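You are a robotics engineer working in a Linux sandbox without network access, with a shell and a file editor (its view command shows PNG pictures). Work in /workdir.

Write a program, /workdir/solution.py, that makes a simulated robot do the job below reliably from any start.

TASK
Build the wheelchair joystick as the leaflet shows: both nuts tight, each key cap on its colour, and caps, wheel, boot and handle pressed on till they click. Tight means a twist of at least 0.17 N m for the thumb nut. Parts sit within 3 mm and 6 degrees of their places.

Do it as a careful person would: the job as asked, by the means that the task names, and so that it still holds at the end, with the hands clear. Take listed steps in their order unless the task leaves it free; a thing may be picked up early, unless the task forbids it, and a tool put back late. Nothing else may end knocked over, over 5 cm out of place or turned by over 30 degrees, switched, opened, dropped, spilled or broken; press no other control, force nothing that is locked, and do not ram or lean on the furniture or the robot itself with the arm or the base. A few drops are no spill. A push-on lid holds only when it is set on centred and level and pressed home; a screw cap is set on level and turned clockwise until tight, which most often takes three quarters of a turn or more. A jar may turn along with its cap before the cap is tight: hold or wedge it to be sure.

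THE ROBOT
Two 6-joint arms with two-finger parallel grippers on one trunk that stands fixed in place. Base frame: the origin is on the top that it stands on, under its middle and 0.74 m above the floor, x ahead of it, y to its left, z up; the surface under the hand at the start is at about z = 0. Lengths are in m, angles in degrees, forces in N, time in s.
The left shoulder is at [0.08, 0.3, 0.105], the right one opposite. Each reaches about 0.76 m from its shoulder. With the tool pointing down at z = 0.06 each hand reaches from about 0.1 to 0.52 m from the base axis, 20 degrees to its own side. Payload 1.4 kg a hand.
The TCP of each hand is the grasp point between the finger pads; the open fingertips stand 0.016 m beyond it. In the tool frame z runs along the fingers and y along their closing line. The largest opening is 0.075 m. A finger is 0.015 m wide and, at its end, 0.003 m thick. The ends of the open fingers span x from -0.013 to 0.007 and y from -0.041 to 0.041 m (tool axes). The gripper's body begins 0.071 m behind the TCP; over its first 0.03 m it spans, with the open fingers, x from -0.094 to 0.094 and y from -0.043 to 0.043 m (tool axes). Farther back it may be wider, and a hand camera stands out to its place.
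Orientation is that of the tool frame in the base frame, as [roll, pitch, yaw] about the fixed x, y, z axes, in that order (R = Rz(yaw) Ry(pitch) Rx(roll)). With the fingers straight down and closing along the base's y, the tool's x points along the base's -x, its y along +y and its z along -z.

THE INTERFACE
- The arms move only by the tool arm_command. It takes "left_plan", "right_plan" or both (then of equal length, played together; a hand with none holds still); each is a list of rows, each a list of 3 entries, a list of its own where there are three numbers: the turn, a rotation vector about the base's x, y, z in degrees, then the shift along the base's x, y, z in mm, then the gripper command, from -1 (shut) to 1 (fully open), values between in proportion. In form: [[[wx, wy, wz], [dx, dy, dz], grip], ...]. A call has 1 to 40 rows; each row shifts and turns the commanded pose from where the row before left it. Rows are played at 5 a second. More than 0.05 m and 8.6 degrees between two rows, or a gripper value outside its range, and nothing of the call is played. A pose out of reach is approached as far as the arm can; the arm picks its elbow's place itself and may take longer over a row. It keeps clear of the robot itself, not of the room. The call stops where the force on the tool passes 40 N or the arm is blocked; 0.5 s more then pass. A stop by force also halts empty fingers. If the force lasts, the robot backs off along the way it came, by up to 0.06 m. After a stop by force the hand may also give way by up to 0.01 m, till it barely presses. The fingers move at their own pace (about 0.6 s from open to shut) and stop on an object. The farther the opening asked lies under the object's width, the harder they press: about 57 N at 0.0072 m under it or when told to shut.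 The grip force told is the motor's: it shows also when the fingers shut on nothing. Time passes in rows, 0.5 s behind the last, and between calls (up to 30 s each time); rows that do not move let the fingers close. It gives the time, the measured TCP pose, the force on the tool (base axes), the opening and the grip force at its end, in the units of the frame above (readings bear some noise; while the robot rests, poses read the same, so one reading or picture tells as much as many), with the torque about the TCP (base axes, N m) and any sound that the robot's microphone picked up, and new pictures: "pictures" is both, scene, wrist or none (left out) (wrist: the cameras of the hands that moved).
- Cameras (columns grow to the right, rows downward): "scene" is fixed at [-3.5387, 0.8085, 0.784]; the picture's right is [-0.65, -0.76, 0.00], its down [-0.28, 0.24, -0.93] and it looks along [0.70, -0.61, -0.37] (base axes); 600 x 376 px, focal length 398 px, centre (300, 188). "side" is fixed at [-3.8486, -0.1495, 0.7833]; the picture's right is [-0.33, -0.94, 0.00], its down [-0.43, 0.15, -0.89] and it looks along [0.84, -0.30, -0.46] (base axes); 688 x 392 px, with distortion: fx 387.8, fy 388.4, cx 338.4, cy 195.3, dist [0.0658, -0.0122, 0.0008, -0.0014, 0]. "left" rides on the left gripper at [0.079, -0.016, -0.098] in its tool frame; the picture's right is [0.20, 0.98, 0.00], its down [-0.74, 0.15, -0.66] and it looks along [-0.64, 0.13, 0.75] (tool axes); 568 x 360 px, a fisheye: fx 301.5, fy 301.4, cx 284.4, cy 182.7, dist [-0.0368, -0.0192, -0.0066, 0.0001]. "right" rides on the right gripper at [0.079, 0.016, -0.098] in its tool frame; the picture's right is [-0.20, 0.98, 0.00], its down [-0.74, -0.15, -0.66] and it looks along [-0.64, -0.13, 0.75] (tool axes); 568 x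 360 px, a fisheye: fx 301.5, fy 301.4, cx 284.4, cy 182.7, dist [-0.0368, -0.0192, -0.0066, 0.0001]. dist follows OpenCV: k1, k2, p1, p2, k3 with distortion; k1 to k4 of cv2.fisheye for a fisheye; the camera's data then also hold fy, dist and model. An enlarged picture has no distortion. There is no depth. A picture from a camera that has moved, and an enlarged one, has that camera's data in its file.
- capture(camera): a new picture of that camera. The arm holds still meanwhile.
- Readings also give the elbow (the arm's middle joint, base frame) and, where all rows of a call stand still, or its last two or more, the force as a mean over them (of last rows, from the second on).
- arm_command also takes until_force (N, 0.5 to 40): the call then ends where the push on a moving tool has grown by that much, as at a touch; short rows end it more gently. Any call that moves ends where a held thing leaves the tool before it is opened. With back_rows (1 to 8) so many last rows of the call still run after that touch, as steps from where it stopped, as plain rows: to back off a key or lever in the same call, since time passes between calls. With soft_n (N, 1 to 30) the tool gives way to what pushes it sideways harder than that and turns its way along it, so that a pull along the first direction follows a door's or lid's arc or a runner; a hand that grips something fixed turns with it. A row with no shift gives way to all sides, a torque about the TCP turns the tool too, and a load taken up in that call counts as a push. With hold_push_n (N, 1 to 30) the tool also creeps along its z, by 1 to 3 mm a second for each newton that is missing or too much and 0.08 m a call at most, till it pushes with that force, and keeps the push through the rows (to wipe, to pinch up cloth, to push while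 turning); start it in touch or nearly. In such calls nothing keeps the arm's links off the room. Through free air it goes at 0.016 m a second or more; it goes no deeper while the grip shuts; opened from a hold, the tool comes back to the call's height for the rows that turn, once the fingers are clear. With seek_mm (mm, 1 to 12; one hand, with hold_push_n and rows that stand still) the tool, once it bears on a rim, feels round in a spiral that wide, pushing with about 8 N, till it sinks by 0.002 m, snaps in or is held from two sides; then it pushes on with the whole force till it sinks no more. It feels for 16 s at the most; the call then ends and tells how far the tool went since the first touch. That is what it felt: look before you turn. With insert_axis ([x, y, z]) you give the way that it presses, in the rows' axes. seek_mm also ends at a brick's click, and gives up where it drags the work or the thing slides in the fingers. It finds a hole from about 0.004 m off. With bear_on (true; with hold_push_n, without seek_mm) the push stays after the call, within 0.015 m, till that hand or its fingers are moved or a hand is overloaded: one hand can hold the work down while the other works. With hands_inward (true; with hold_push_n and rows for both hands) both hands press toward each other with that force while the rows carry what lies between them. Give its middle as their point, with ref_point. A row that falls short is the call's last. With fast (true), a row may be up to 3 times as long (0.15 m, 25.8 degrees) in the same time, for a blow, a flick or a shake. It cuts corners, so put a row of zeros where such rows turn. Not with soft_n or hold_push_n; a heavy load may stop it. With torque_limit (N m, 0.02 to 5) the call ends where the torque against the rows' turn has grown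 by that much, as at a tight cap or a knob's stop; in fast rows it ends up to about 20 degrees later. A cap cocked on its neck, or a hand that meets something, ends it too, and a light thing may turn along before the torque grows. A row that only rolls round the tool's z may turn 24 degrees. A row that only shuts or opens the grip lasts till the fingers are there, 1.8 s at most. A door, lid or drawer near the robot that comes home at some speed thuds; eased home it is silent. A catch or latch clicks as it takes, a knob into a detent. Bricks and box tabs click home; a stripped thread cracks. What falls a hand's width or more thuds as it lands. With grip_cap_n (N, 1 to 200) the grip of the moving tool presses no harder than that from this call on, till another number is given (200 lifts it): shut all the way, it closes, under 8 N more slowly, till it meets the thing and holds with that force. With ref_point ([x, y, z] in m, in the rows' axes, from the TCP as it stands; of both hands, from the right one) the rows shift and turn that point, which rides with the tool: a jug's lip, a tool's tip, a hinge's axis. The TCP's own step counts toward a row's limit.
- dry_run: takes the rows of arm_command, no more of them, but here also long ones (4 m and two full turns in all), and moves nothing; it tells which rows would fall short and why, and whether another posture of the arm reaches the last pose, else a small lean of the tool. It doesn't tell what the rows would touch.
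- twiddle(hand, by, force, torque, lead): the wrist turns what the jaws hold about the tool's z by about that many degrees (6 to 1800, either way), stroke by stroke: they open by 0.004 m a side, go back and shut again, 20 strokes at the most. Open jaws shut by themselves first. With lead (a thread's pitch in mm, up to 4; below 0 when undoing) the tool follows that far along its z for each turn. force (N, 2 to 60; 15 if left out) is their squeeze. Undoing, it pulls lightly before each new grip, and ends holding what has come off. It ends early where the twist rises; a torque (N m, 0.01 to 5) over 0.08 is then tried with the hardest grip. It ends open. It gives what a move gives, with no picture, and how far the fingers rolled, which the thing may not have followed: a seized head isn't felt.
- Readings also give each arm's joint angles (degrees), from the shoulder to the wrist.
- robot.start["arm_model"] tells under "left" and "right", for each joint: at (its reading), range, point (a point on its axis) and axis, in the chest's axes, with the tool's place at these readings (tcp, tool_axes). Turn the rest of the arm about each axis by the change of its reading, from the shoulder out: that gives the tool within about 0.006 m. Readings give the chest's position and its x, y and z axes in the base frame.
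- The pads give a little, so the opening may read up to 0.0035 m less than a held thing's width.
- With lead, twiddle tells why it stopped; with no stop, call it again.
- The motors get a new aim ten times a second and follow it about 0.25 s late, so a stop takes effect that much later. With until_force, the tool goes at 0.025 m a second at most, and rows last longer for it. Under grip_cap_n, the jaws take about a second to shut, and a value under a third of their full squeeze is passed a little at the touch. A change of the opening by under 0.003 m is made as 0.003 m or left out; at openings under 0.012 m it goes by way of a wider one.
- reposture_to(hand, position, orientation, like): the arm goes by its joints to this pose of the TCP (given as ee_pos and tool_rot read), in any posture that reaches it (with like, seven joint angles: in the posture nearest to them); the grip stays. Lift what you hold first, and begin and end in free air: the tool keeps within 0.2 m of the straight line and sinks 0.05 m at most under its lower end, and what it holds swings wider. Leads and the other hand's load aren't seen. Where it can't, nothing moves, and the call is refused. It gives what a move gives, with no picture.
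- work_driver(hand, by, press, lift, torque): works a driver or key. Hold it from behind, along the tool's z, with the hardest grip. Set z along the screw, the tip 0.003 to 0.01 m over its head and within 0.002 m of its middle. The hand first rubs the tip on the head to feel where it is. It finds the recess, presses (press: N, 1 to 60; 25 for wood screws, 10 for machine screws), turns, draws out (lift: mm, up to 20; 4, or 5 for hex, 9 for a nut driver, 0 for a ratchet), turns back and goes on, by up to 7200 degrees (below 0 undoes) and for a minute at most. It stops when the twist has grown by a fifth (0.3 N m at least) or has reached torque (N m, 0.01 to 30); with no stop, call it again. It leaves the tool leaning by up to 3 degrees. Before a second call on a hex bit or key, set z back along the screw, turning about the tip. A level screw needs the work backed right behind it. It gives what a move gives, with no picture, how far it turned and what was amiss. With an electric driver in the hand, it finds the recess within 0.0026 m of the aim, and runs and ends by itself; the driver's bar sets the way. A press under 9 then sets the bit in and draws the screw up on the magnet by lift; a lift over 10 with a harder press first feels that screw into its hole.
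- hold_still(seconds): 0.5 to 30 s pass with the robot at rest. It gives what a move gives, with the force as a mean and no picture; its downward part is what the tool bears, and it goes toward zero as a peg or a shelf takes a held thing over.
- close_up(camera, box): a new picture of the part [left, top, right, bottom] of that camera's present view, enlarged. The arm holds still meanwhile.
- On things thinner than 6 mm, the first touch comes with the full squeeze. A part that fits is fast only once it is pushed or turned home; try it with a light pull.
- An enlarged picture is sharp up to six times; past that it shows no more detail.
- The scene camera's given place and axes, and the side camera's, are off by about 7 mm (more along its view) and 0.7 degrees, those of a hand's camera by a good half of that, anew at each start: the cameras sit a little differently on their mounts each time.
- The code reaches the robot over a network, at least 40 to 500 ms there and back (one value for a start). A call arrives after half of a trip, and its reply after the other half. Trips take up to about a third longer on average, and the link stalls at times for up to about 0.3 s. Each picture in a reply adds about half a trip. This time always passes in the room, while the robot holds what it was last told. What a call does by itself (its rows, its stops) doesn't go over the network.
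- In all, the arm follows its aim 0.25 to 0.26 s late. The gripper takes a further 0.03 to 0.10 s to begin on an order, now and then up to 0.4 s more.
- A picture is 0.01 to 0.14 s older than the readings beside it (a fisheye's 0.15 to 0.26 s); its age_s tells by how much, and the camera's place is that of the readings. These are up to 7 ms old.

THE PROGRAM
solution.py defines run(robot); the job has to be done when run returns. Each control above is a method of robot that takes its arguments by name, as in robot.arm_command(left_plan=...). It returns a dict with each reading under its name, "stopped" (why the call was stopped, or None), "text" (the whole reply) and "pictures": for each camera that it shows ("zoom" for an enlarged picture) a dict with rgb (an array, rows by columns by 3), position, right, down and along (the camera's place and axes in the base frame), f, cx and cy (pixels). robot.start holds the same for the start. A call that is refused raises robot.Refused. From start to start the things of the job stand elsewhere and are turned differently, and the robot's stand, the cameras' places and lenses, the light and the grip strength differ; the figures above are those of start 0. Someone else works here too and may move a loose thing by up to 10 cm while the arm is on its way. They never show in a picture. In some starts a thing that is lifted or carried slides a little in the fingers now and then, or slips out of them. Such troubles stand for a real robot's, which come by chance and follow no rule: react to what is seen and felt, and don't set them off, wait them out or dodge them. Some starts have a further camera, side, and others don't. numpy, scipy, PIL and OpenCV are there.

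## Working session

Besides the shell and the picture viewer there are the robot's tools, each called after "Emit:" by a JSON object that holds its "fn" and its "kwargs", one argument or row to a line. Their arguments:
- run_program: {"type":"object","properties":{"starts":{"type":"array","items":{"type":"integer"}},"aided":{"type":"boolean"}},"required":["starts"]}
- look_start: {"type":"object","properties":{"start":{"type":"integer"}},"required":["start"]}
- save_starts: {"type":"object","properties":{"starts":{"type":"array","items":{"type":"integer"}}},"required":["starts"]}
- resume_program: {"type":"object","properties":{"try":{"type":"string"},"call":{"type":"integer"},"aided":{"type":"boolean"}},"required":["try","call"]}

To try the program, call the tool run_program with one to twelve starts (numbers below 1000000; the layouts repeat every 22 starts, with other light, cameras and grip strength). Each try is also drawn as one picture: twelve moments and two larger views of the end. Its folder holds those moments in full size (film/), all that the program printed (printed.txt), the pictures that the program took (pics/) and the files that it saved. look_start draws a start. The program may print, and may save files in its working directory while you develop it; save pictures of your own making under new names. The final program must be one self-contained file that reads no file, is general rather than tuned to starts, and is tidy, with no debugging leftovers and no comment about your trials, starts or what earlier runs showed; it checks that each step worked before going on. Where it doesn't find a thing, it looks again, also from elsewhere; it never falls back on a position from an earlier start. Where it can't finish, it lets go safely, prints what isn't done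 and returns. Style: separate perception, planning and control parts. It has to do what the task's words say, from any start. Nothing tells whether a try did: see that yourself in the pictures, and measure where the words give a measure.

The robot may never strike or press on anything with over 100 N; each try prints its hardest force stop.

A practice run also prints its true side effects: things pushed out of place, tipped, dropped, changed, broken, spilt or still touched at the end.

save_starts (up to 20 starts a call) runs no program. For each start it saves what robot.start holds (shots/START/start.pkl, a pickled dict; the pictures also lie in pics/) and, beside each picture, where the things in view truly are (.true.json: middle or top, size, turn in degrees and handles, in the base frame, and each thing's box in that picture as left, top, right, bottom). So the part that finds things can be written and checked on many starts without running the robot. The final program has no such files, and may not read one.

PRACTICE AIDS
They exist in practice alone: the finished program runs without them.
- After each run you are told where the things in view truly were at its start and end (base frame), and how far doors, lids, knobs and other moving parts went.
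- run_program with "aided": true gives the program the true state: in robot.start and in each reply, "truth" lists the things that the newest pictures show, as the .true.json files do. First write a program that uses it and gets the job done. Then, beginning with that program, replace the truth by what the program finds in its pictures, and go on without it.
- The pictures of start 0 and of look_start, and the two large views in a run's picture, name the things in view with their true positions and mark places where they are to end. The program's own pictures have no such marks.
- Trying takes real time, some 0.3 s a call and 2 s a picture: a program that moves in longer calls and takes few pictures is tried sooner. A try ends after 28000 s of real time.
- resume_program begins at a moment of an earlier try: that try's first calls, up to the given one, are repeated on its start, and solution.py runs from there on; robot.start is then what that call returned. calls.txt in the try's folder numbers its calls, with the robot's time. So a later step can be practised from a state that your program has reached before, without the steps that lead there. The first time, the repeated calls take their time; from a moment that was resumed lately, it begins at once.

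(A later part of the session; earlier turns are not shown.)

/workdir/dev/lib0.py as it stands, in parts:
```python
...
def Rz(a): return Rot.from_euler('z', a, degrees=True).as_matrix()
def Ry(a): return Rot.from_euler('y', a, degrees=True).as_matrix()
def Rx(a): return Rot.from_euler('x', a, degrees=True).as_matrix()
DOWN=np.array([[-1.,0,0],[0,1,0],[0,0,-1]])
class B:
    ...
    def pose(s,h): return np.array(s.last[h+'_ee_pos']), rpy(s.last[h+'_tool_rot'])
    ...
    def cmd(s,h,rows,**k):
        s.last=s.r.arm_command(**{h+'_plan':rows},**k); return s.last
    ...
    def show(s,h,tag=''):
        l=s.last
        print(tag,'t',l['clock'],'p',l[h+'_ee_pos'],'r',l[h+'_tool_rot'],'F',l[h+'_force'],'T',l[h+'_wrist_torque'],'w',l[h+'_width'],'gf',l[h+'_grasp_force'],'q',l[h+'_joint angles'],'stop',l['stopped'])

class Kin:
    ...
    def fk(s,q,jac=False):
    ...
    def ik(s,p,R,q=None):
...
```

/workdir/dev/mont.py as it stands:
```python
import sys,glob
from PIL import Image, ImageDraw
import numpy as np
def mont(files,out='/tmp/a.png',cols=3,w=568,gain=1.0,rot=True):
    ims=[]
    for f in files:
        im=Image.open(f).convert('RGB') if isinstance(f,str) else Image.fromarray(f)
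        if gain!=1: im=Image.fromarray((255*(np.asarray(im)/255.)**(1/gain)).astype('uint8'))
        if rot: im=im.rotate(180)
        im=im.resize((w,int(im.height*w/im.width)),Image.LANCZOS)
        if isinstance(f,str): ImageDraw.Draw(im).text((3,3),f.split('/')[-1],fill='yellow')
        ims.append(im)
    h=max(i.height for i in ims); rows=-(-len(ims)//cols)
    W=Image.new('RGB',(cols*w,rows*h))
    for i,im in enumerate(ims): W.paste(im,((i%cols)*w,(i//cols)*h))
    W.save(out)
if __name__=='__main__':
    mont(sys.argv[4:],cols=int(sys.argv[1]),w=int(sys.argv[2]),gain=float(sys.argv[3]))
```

View /tmp/b.png

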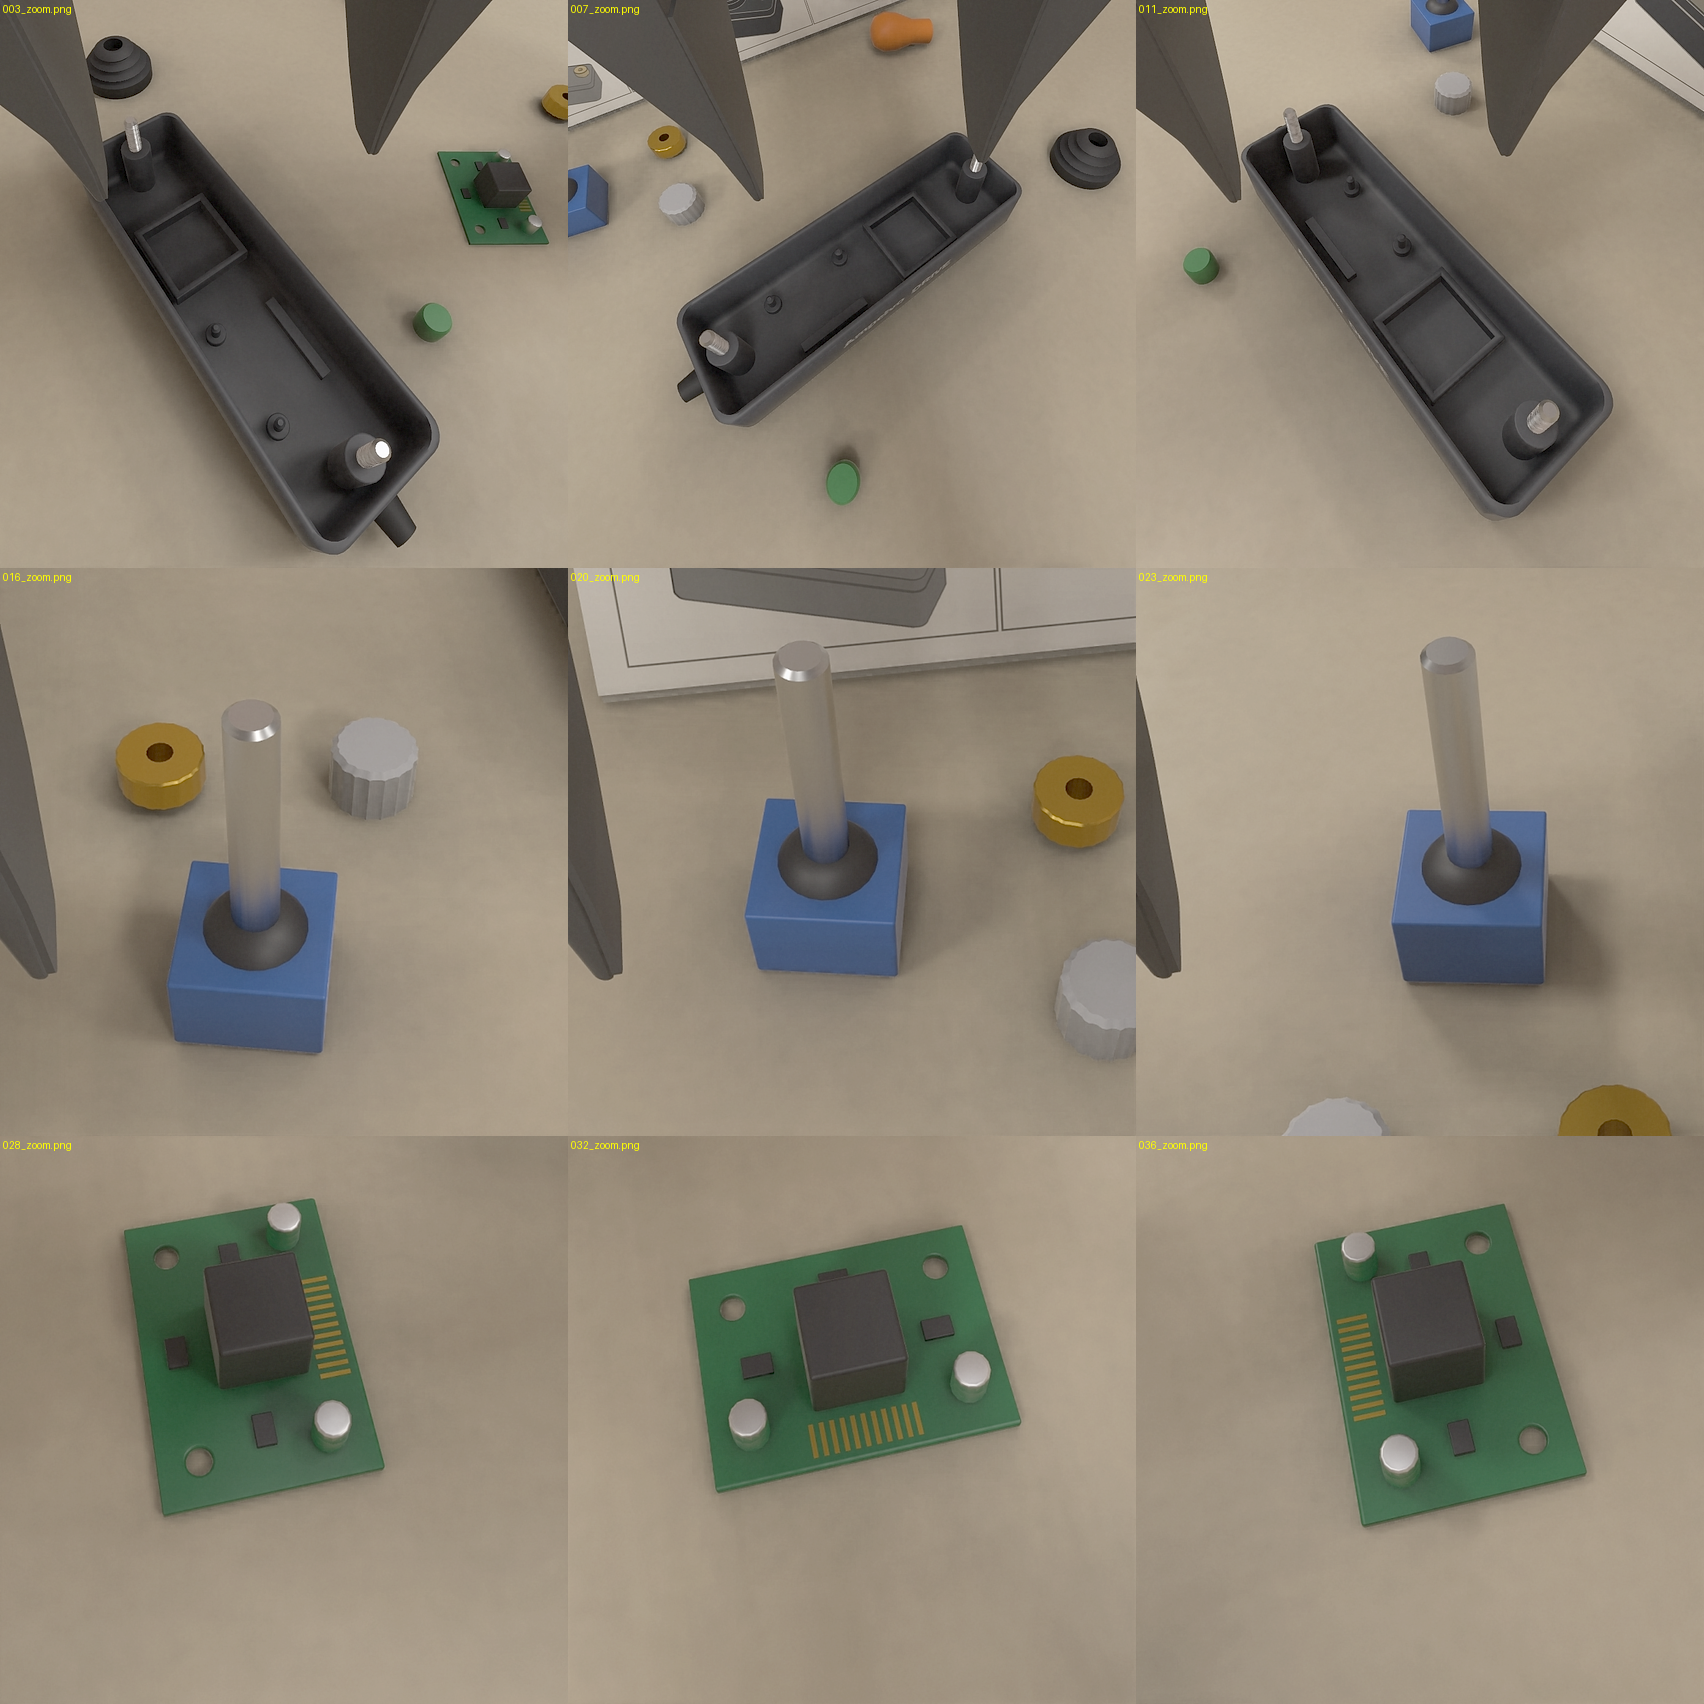

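View /tmp/a.png

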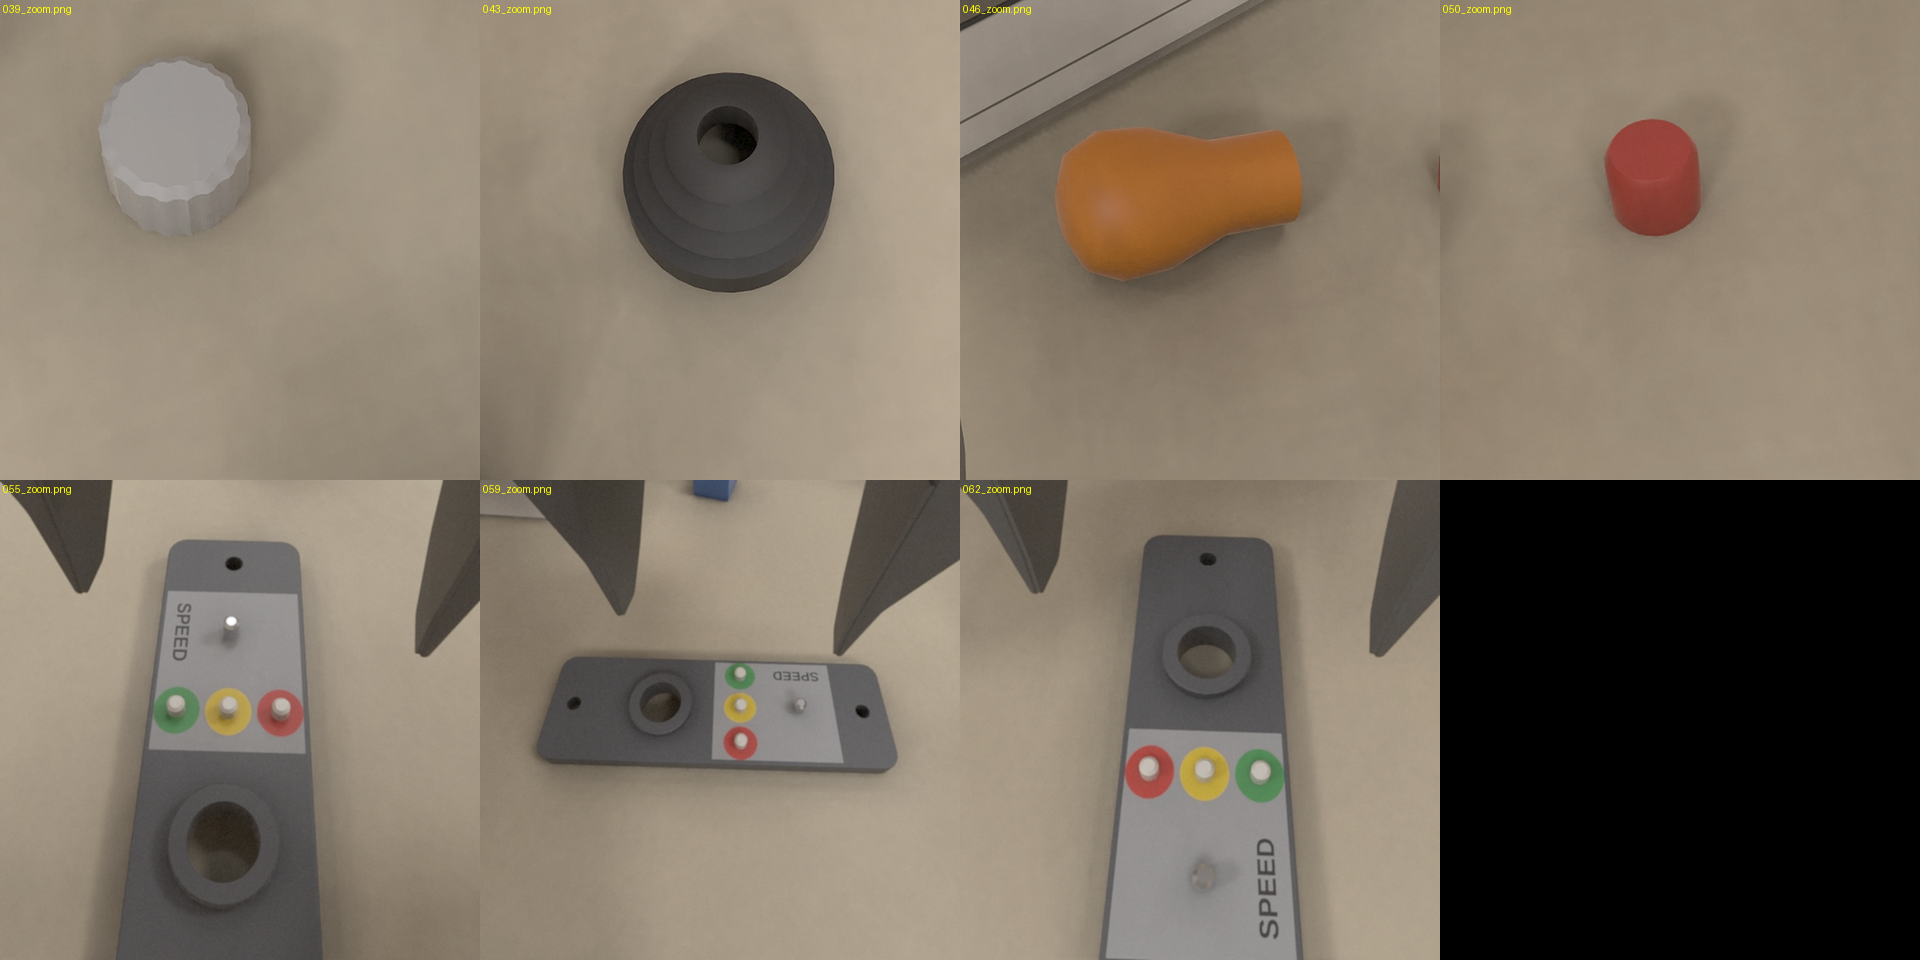

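```bash
cd /workdir; python3 dev/mont.py 5 400 1.0 $(for s in $(seq 0 19); do echo shots/$s/pics/000_right.png; done); cp /tmp/a.png /tmp/b.png;  python3 dev/mont.py 5 400 1.0 $(for s in $(seq 0 19); do echo shots/$s/pics/000_left.png; done)
```

```text
(no output)
```

View /tmp/b.png

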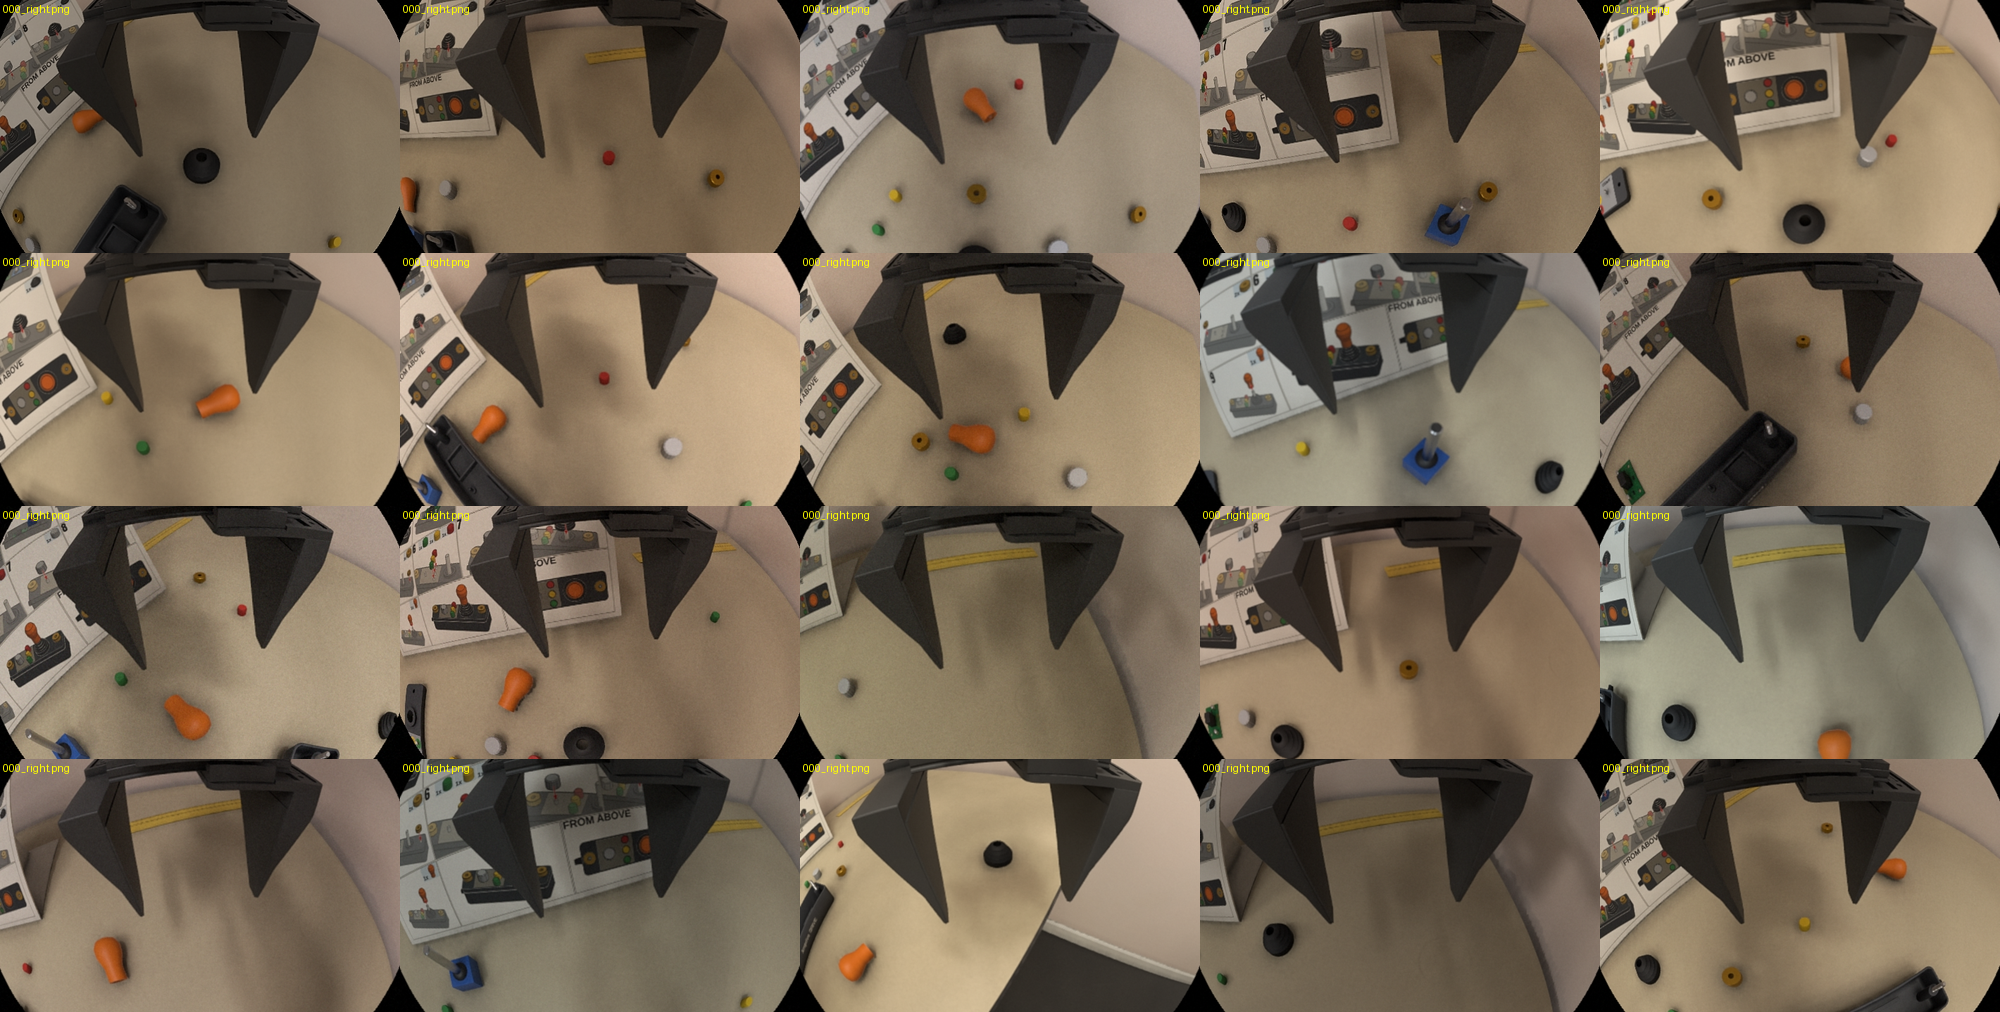

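View /tmp/a.png

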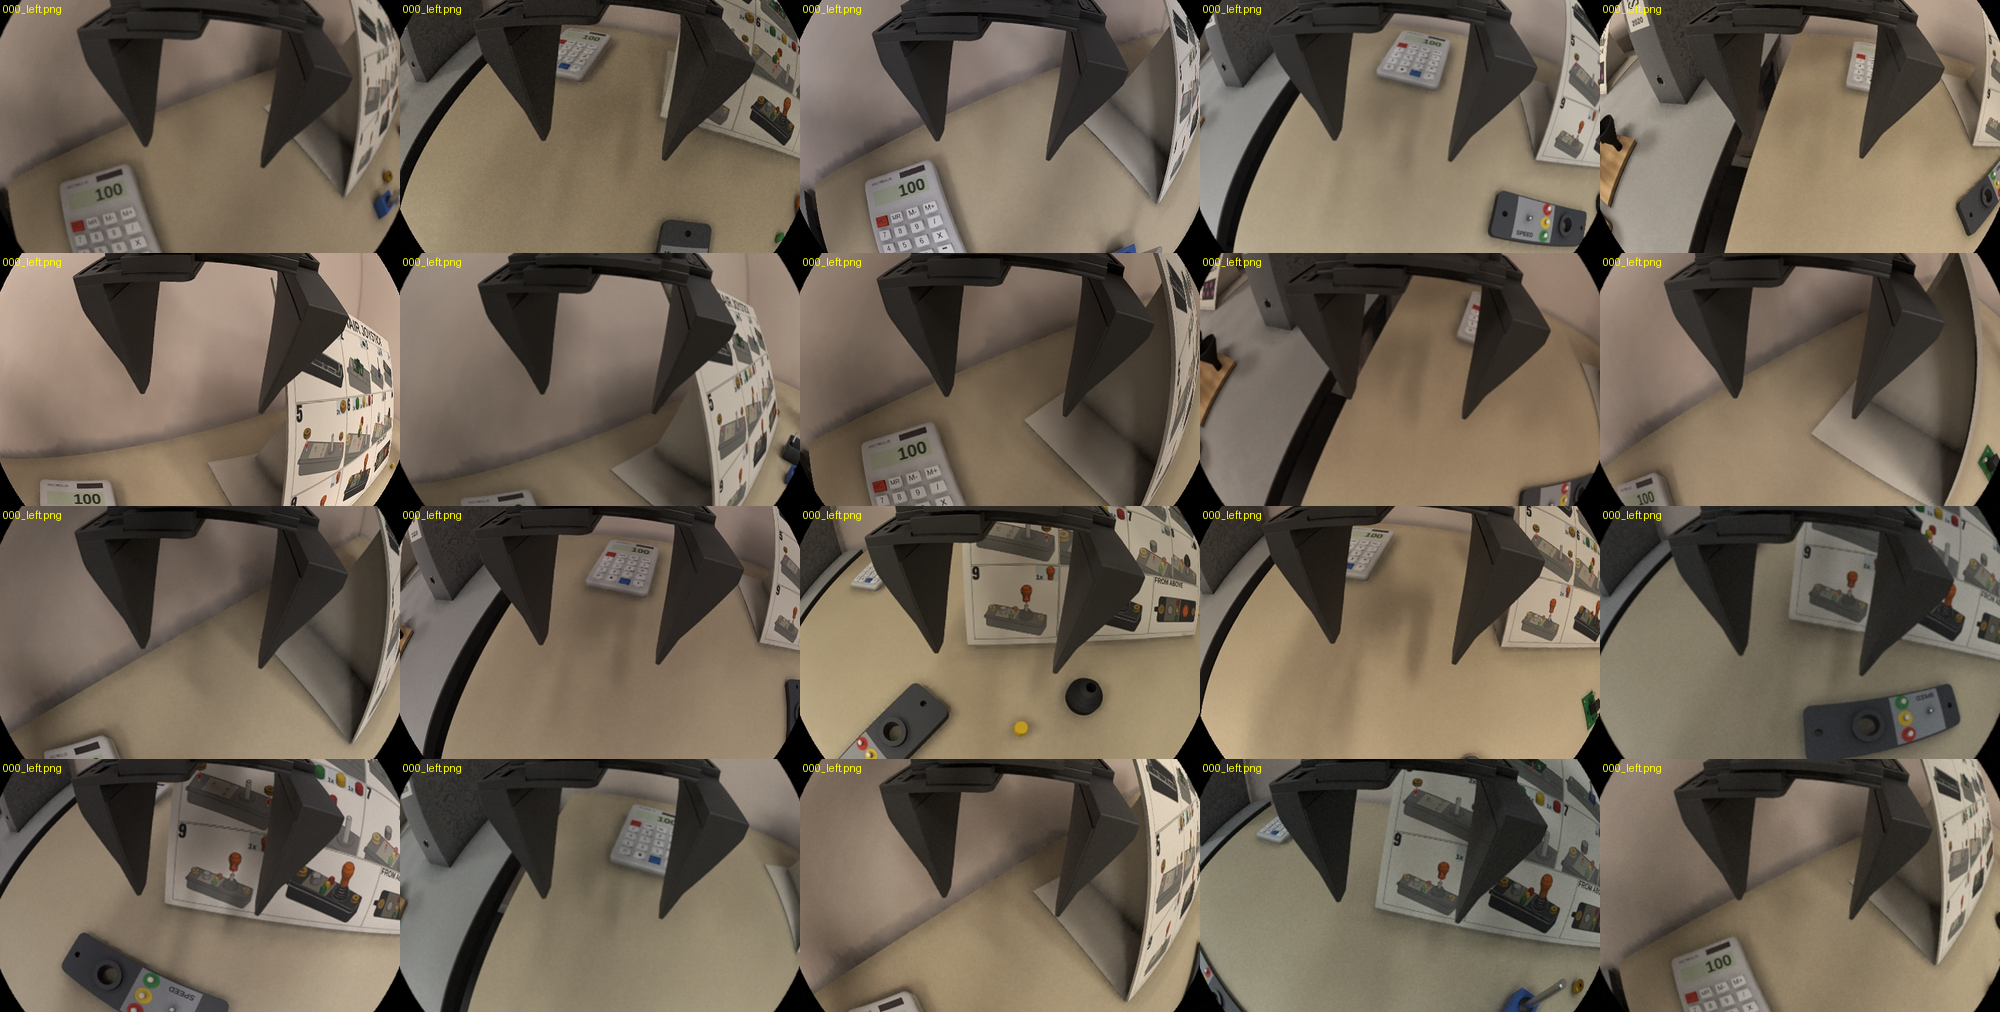

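```bash
cd /workdir; cat > solution.py <<'E'
exec(open('/workdir/dev/lib0.py').read())
def run(robot):
    b=B(robot); st=robot.start
    K={h:Kin(st['arm_model'][h],np.array(st['chest position'])) for h in ('left','right')}
    rng=np.random.default_rng(1); log=[('start',st)]
    L=[o for o in st['truth'] if o['name']=='joystick leaflet'][0]
    n=Rz(L['yaw'])@[0,1,0]; c=np.array(L['centre'])
    def pol(h,az,r,z,yaw=0,tilt=0,side=0):
        s=1 if h=='right' else -1
        return np.array([0.06,-0.3*s,z])+Rz(az*s)@[r,0,0], Rz(az*s)@Ry(-tilt)@Rx(side)@Rz(yaw)@DOWN
    def jmove(h,p,R,**k):
        q0=np.radians(np.array(b.last[h+'_joint angles'])[Kin.IDX]); q1,ok=K[h].ik(p,R)
        if not ok: print('noik',p); return None
        n=int(np.abs(q1-q0).max()/np.radians(5))+2
        P=[K[h].fk(q0+(q1-q0)*t) for t in np.linspace(0,1,n)]
        P=[(np.r_[a[:2],max(a[2],0.125)],R_) for a,R_ in P]; P[0]=b.pose(h)
        rows=[]
        for (a,Ra),(c_,Rc) in zip(P,P[1:]): rows+=b.rows(c_-a,Rc@Ra.T,1)
        while len(rows)>40: b.cmd(h,rows[:40]); rows=rows[40:]
        return b.cmd(h,rows,**k)
    jmove('left',*pol('left',-10,0.16,0.15))
    for h in ('right','left'):
        V=[(az,0.17,0.15,0,0,0) for az in range(-60,111,24)]+[(az,0.16,0.23,0,25,0) for az in range(95,-31,-25)]
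        if h=='left': V=[v for v in V if v[0]>-20]
        for i in range(22 if h=='right' else 12):
            V.append((rng.uniform(10,70),rng.uniform(0.15,0.33),rng.uniform(0.125,0.15),rng.uniform(-100,100),rng.uniform(0,25),rng.uniform(-20,20)))
        for v in V:
            p,R=pol(h,*v)
            if (c-p)@n<0.2: print('near leaflet',v); continue
            r=jmove(h,p,R,pictures='wrist')
            if r is None: continue
            b.show(h,str(p.round(4))); log.append((h,r))
        jmove(h,*pol(h,-10,0.16,0.15))
    pickle.dump(log,open('log.pkl','wb'))
E
```

```text
(no output)
```

Emit:
{"fn": "run_program", "kwargs": {
  "starts": [1,3,13],
  "aided": true
}}

```text
start 1: the program ran to its end; ended at 184 s after 62 calls; force stops 0; side effects: none; picture: runs/005_start1/film.png
truly, at the start (base frame, m): joystick case middle [0.259, -0.133, 0.028], turned 10.0 degrees; stick unit middle [0.327, -0.038, 0.043], turned 76.0 degrees; circuit board middle [0.121, 0.031, 0.01], turned 59.0 degrees; joystick cover middle [0.291, 0.203, 0.01], turned 178.0 degrees; thumb nut middle [0.264, 0.093, 0.007], turned 131.0 degrees; thumb nut middle [0.382, -0.442, 0.007], turned 5.0 degrees; key cap middle [0.437, -0.317, 0.006], turned -53.0 degrees; key cap middle [0.353, 0.04, 0.006], turned 94.0 degrees; speed wheel middle [0.409, -0.112, 0.008], turned 61.0 degrees; stick handle middle [0.393, -0.028, 0.014], turned -179.0 degrees; calculator middle [0.64, 0.4, 0.01], turned -98.0 degrees; joystick leaflet middle [0.599, 0.025, 0.133], turned -94.0 degrees; ruler middle [0.66, -0.47, 0.002], turned -82.0 degrees
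truly, at the end (base frame, m): joystick case middle [0.259, -0.133, 0.028], turned 10.0 degrees; stick unit middle [0.327, -0.038, 0.043], turned 76.0 degrees; circuit board middle [0.121, 0.031, 0.01], turned 59.0 degrees; joystick cover middle [0.291, 0.203, 0.01], turned 178.0 degrees; thumb nut middle [0.264, 0.093, 0.007], turned 131.0 degrees; thumb nut middle [0.382, -0.442, 0.007], turned 5.0 degrees; key cap middle [0.437, -0.317, 0.006], turned -53.0 degrees; key cap middle [0.217, -0.011, 0.006], turned -45.0 degrees; key cap middle [0.353, 0.04, 0.006], turned 94.0 degrees; speed wheel middle [0.409, -0.112, 0.008], turned 61.0 degrees; rubber boot middle [0.102, -0.156, 0.013], turned 143.0 degrees; stick handle middle [0.393, -0.028, 0.014], turned -179.0 degrees
] t 142.8 p [0.2191, 0.3137, 0.2301] r [-180.0, 24.8, -174.8] F [-0.1, -0.9, -2.8] T [0.0, -0.05, -0.04] w 0.075 gf 0.1 q [-4.9, -30.6, 0.0, 102.1, 83.7, 90.1, 0.3] stop None
[0.167  0.0311 0.1448] t 147.0 p [0.1677, 0.032, 0.1463] r [-177.7, 22.3, 166.2] F [0.4, 2.9, -1.8] T [0.07, 0.08, -0.03] w 0.075 gf 0.1 q [71.1, -4.2, 0.0, 103.4, 66.3, 107.2, 54.6] stop None
[0.2098 0.1124 0.1269] t 150.8 p [0.2095, 0.1119, 0.1264] r [-166.1, 6.1, 126.5] F [0.2, -1.2, -0.2] T [0.0, -0.01, 0.03] w 0.075 gf 0.0 q [43.2, -1.2, 0.0, 105.7, 72.0, 75.2, -10.6] stop None
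[0.282  0.1113 0.1324] t 153.7 p [0.2806, 0.1128, 0.1311] r [-161.0, -3.2, -169.3] F [-4.7, 1.5, -2.0] T [-0.01, -0.04, 0.0] w 0.075 gf 0.0 q [25.4, 1.4, 0.0, 104.6, 64.9, 73.0, 38.0] stop None
[0.1436 0.094  0.1324] t 156.2 p [0.1459, 0.0916, 0.1332] r [-179.8, 10.0, -178.0] F [0.9, 0.1, 1.1] T [-0.04, 0.01, -0.08] w 0.075 gf 0.0 q [64.1, -10.3, 0.0, 110.9, 75.1, 99.0, 65.8] stop None
[0.2656 0.22   0.1308] t 158.7 p [0.2641, 0.2211, 0.1314] r [-178.1, 20.7, -131.3] F [-0.1, -1.6, 1.8] T [0.01, -0.02, 0.04] w 0.075 gf 0.0 q [25.2, -16.2, 0.0, 116.1, 72.3, 109.3, 72.2] stop None
[0.2456 0.0973 0.138 ] t 163.4 p [0.2461, 0.099, 0.1368] r [160.2, -2.4, 96.8] F [-1.5, 4.2, -2.0] T [-0.02, -0.03, 0.07] w 0.075 gf 0.1 q [62.2, 2.8, 0.0, 101.8, 70.3, 109.3, -22.3] stop None
[0.3638 0.1768 0.144 ] t 166.0 p [0.3625, 0.1764, 0.1439] r [176.4, 16.3, 128.5] F [-2.2, 0.7, -1.4] T [0.01, 0.01, 0.04] w 0.075 gf 0.1 q [23.5, 5.6, 0.0, 93.9, 64.4, 85.6, -26.9] stop None
[0.2621 0.1693 0.1254] t 168.1 p [0.2641, 0.1692, 0.1263] r [-172.3, 24.3, 145.6] F [3.0, -1.0, 1.5] T [-0.01, -0.03, 0.03] w 0.075 gf 0.0 q [26.5, -18.6, 0.0, 120.7, 54.9, 79.1, -7.3] stop None
[0.1921 0.1121 0.1302] t 172.0 p [0.1913, 0.1126, 0.1305] r [-177.9, -7.6, -154.1] F [-1.0, 0.4, -0.5] T [-0.04, 0.01, -0.02] w 0.075 gf 0.0 q [39.3, -6.1, 0.0, 110.8, 76.7, 82.2, 65.2] stop None
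[0.1276 0.1148 0.1462] t 176.6 p [0.1281, 0.1142, 0.1455] r [-177.1, 20.8, 133.0] F [1.5, 1.0, -0.2] T [0.05, 0.03, -0.01] w 0.075 gf 0.0 q [69.6, -26.1, 0.0, 119.8, 65.9, 95.1, 21.2] stop None
[0.304  0.149  0.1257] t 179.1 p [0.3029, 0.1494, 0.1256] r [179.0, 9.5, 137.2] F [-1.3, 0.5, -2.9] T [0.03, -0.03, 0.07] w 0.075 gf 0.1 q [32.9, 3.6, 0.0, 99.8, 67.1, 89.4, -9.7] stop None
[0.2411 0.2424 0.1391] t 181.4 p [0.2427, 0.2407, 0.1404] r [168.7, 16.5, 139.1] F [0.6, -1.2, 1.1] T [-0.03, 0.01, 0.01] w 0.075 gf 0.0 q [27.2, -25.9, 0.0, 121.3, 66.0, 97.2, -13.2] stop None

start 3: the program ran to its end; ended at 200 s after 61 calls; force stops 0; side effects: none; picture: runs/005_start3/film.png
truly, at the start (base frame, m): joystick case middle [0.171, -0.207, 0.028], turned -89.0 degrees; stick unit middle [0.354, -0.334, 0.043], turned -40.0 degrees; circuit board middle [0.28, -0.164, 0.01], turned 127.0 degrees; joystick cover middle [0.37, 0.092, 0.01], turned -101.0 degrees; thumb nut middle [0.312, -0.075, 0.007], turned -149.0 degrees; thumb nut middle [0.377, -0.391, 0.007], turned -2.0 degrees; key cap middle [0.379, -0.24, 0.006], turned 95.0 degrees; key cap middle [0.256, -0.259, 0.006], turned -75.0 degrees; speed wheel middle [0.355, -0.134, 0.008], turned 124.0 degrees; rubber boot middle [0.391, -0.072, 0.013], turned -137.0 degrees; joystick leaflet middle [0.563, -0.101, 0.133], turned -90.0 degrees; calculator middle [0.64, 0.3, 0.01], turned -98.0 degrees; ruler middle [0.66, -0.57, 0.002], turned -82.0 degrees; target ball middle [0.233, 0.692, 0.035], turned -90.0 degrees
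truly, at the end (base frame, m): joystick case middle [0.171, -0.207, 0.028], turned -89.0 degrees; stick unit middle [0.354, -0.334, 0.043], turned -40.0 degrees; circuit board middle [0.28, -0.164, 0.01], turned 127.0 degrees; joystick cover middle [0.37, 0.092, 0.01], turned -101.0 degrees; thumb nut middle [0.312, -0.075, 0.007], turned -149.0 degrees; thumb nut middle [0.377, -0.391, 0.007], turned -2.0 degrees; key cap middle [0.379, -0.24, 0.006], turned 95.0 degrees; key cap middle [0.256, -0.259, 0.006], turned -75.0 degrees; key cap middle [0.155, -0.384, 0.006], turned -8.0 degrees; speed wheel middle [0.355, -0.134, 0.008], turned 124.0 degrees; rubber boot middle [0.391, -0.072, 0.013], turned -137.0 degrees; stick handle middle [0.124, -0.461, 0.014], turned -95.0 degrees; target ball middle [0.233, 0.692, 0.035], turned -90.0 degrees; joystick leaflet middle [0.563, -0.101, 0.133], turned -90.0 degrees; target ball middle [0.157, 0.736, 0.035], turned -90.0 degrees
30.3, 0.0, 102.0, 83.6, 90.5, 1.0] stop None
[0.2194 0.3139 0.23  ] t 156.6 p [0.2202, 0.3127, 0.2309] r [179.9, 25.5, -175.0] F [-0.6, 0.9, -3.5] T [-0.03, -0.05, -0.05] w 0.075 gf 0.1 q [-4.4, -30.9, 0.0, 102.3, 83.2, 90.3, 0.6] stop None
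[0.167  0.0311 0.1448] t 161.0 p [0.1677, 0.0336, 0.1472] r [-177.6, 21.9, 166.3] F [0.6, 2.0, 0.2] T [-0.01, 0.04, -0.03] w 0.075 gf 0.0 q [70.8, -4.4, 0.0, 103.4, 66.6, 106.9, 54.5] stop None
[0.2098 0.1124 0.1269] t 165.0 p [0.2093, 0.1104, 0.1249] r [-165.9, 6.4, 126.5] F [-1.1, 0.0, -0.1] T [0.0, -0.05, 0.03] w 0.075 gf 0.0 q [43.4, -1.2, 0.0, 106.1, 71.4, 75.0, -10.5] stop None
[0.282  0.1113 0.1324] t 168.2 p [0.2795, 0.1127, 0.1333] r [-161.2, -3.4, -169.3] F [-2.9, -0.8, -1.8] T [0.01, 0.0, 0.02] w 0.075 gf 0.0 q [25.4, 1.4, 0.0, 104.2, 65.6, 72.9, 38.0] stop None
[0.1436 0.094  0.1324] t 171.2 p [0.147, 0.0936, 0.1307] r [-179.9, 9.9, -177.9] F [2.2, -2.4, 2.2] T [0.0, 0.07, -0.04] w 0.075 gf 0.1 q [63.7, -10.4, 0.0, 111.7, 74.6, 99.0, 65.4] stop None
[0.2656 0.22   0.1308] t 174.0 p [0.2632, 0.2185, 0.1316] r [-177.9, 20.8, -131.1] F [2.1, -2.4, 1.6] T [0.02, 0.02, 0.05] w 0.075 gf 0.2 q [25.9, -16.3, 0.0, 116.1, 72.3, 109.5, 73.1] stop None
[0.2456 0.0973 0.138 ] t 179.2 p [0.247, 0.1003, 0.138] r [160.0, -2.5, 96.6] F [-0.9, 1.8, -1.0] T [-0.04, 0.0, 0.01] w 0.075 gf 0.1 q [62.0, 2.5, 0.0, 101.9, 70.4, 109.4, -22.7] stop None
near leaflet (22.072192043479866, 0.32787940221963824, 0.14395764655009546, -28.04261470147796, 16.037839737640084, -4.760738428276499)
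[0.2621 0.1693 0.1254] t 182.0 p [0.2615, 0.1683, 0.1263] r [-172.1, 24.6, 145.3] F [1.0, -0.7, 0.4] T [0.06, 0.02, -0.01] w 0.075 gf 0.2 q [26.9, -19.3, 0.0, 121.2, 54.7, 78.9, -7.3] stop None
[0.1921 0.1121 0.1302] t 186.2 p [0.1931, 0.1122, 0.1298] r [-178.2, -7.8, -153.7] F [-1.3, 1.4, -1.4] T [-0.08, 0.0, -0.05] w 0.075 gf 0.0 q [39.0, -5.5, 0.0, 110.5, 76.7, 82.2, 65.3] stop None
[0.1276 0.1148 0.1462] t 191.0 p [0.1269, 0.1153, 0.1449] r [-177.2, 20.3, 132.8] F [0.4, -1.2, 0.7] T [0.01, 0.01, 0.01] w 0.075 gf 0.0 q [69.7, -25.9, 0.0, 119.8, 66.2, 95.0, 21.2] stop None
[0.304  0.149  0.1257] t 193.8 p [0.3033, 0.1475, 0.1267] r [178.6, 9.8, 136.8] F [-3.0, 1.2, -1.5] T [0.01, 0.01, 0.06] w 0.075 gf 0.0 q [33.4, 3.5, 0.0, 99.7, 66.9, 89.7, -9.6] stop None
[0.2411 0.2424 0.1391] t 196.4 p [0.2423, 0.2438, 0.1392] r [169.1, 16.2, 139.1] F [1.7, -1.7, 1.8] T [-0.05, -0.03, 0.07] w 0.075 gf 0.1 q [26.0, -26.1, 0.0, 121.5, 66.1, 96.4, -14.4] stop None

start 13: the program ran to its end; ended at 167 s after 62 calls; force stops 0; side effects: none; picture: runs/005_start13/film.png
truly, at the start (base frame, m): joystick case middle [0.184, 0.01, 0.028], turned 1.0 degrees; stick unit middle [0.281, -0.1, 0.043], turned -95.0 degrees; circuit board middle [0.377, -0.008, 0.01], turned 17.0 degrees; joystick cover middle [0.262, 0.163, 0.01], turned 49.0 degrees; thumb nut middle [0.322, -0.237, 0.007], turned -3.0 degrees; thumb nut middle [0.436, -0.314, 0.007], turned -4.0 degrees; key cap middle [0.239, -0.285, 0.006], turned 163.0 degrees; speed wheel middle [0.389, -0.099, 0.008], turned 124.0 degrees; rubber boot middle [0.363, -0.163, 0.013], turned 15.0 degrees; stick handle middle [0.256, -0.198, 0.014], turned 80.0 degrees; calculator middle [0.64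, 0.4, 0.01], turned -98.0 degrees; joystick leaflet middle [0.589, -0.028, 0.133], turned -84.0 degrees; ruler middle [0.66, -0.47, 0.002], turned -82.0 degrees
truly, at the end (base frame, m): joystick case middle [0.184, 0.01, 0.028], turned 1.0 degrees; stick unit middle [0.281, -0.1, 0.043], turned -95.0 degrees; circuit board middle [0.377, -0.008, 0.01], turned 17.0 degrees; joystick cover middle [0.262, 0.163, 0.01], turned 49.0 degrees; thumb nut middle [0.322, -0.237, 0.007], turned -3.0 degrees; thumb nut middle [0.436, -0.314, 0.007], turned -4.0 degrees; key cap middle [0.136, -0.078, 0.006], turned 158.0 degrees; key cap middle [0.225, -0.148, 0.006], turned 70.0 degrees; key cap middle [0.239, -0.285, 0.006], turned 163.0 degrees; speed wheel middle [0.389, -0.099, 0.008], turned 124.0 degrees; rubber boot middle [0.363, -0.163, 0.013], turned 15.0 degrees; stick handle middle [0.256, -0.198, 0.014], turned 80.0 degrees
 t 129.4 p [0.2206, 0.3143, 0.2294] r [180.0, 24.9, -175.1] F [0.8, -1.2, 2.2] T [-0.02, -0.04, -0.02] w 0.075 gf 0.1 q [-5.2, -30.6, 0.0, 102.4, 83.2, 89.9, -0.3] stop None
[0.167  0.0311 0.1448] t 133.2 p [0.1666, 0.0331, 0.1451] r [-178.2, 22.1, 166.7] F [0.8, 3.3, -1.9] T [0.06, 0.04, -0.03] w 0.075 gf 0.1 q [71.4, -3.9, 0.0, 103.3, 66.8, 107.6, 55.6] stop None
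[0.2098 0.1124 0.1269] t 136.7 p [0.2092, 0.111, 0.1284] r [-165.5, 6.5, 126.3] F [-2.6, 2.1, -2.3] T [-0.08, -0.02, -0.02] w 0.075 gf 0.1 q [43.1, -1.3, 0.0, 105.6, 72.1, 74.5, -11.0] stop None
[0.282  0.1113 0.1324] t 139.6 p [0.2803, 0.1106, 0.1313] r [-161.0, -3.4, -169.1] F [3.3, -1.2, 1.8] T [-0.02, 0.05, -0.06] w 0.075 gf 0.1 q [25.7, 1.7, 0.0, 104.4, 65.0, 72.9, 38.5] stop None
[0.1436 0.094  0.1324] t 141.8 p [0.1466, 0.0946, 0.1323] r [180.0, 9.7, -178.0] F [1.2, 1.3, -0.8] T [-0.03, 0.01, -0.05] w 0.075 gf 0.0 q [63.5, -10.6, 0.0, 111.4, 75.1, 98.8, 65.3] stop None
[0.2656 0.22   0.1308] t 144.0 p [0.2649, 0.2194, 0.1301] r [-178.0, 21.2, -131.4] F [2.3, -1.9, 2.4] T [-0.03, 0.05, -0.05] w 0.075 gf 0.0 q [25.9, -16.1, 0.0, 116.4, 71.8, 109.8, 72.7] stop None
[0.2456 0.0973 0.138 ] t 148.8 p [0.2454, 0.1005, 0.138] r [159.9, -2.6, 97.1] F [-0.2, 1.2, -1.2] T [-0.02, -0.04, 0.04] w 0.075 gf 0.1 q [62.3, 2.6, 0.0, 101.8, 70.7, 109.7, -21.9] stop None
[0.3638 0.1768 0.144 ] t 151.0 p [0.3613, 0.1757, 0.1445] r [176.1, 16.2, 128.3] F [-0.8, 0.2, -0.1] T [0.02, -0.01, -0.03] w 0.075 gf 0.0 q [23.9, 5.4, 0.0, 94.0, 64.5, 86.0, -26.7] stop None
[0.2621 0.1693 0.1254] t 152.8 p [0.2652, 0.1685, 0.1234] r [-171.9, 24.5, 145.7] F [1.8, 0.0, 1.3] T [0.02, -0.02, -0.02] w 0.075 gf 0.1 q [26.3, -18.6, 0.0, 121.4, 54.0, 78.6, -7.5] stop None
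[0.1921 0.1121 0.1302] t 156.5 p [0.1908, 0.1118, 0.1323] r [-177.9, -7.5, -154.2] F [1.6, 0.1, 0.4] T [-0.01, 0.02, -0.05] w 0.075 gf 0.2 q [39.5, -6.1, 0.0, 110.4, 77.0, 82.3, 65.3] stop None
[0.1276 0.1148 0.1462] t 160.7 p [0.1288, 0.1149, 0.147] r [-177.2, 20.5, 133.4] F [1.5, -0.9, -1.4] T [-0.03, 0.0, 0.01] w 0.075 gf 0.0 q [69.3, -25.8, 0.0, 119.4, 66.4, 95.2, 21.4] stop None
[0.304  0.149  0.1257] t 162.9 p [0.3034, 0.1498, 0.1255] r [178.9, 9.8, 136.7] F [-1.2, 0.5, -2.0] T [-0.02, -0.05, 0.0] w 0.075 gf 0.1 q [32.8, 3.3, 0.0, 100.2, 66.7, 89.3, -10.3] stop None
[0.2411 0.2424 0.1391] t 164.7 p [0.2415, 0.2423, 0.1388] r [168.9, 16.0, 139.5] F [1.2, -1.4, 2.5] T [0.03, 0.06, 0.07] w 0.075 gf 0.1 q [26.8, -25.8, 0.0, 121.5, 66.2, 97.1, -13.2] stop None
```

```bash
cd /workdir; ls runs; python3 dev/mont.py 6 330 1.3 $(ls runs/005*/pics/*_right.png | head -24) $(ls runs/005*/pics/*_left.png | head -12)
```

```text
002_start1
003_start1
004_start0
005_start1
005_start13
005_start3
```

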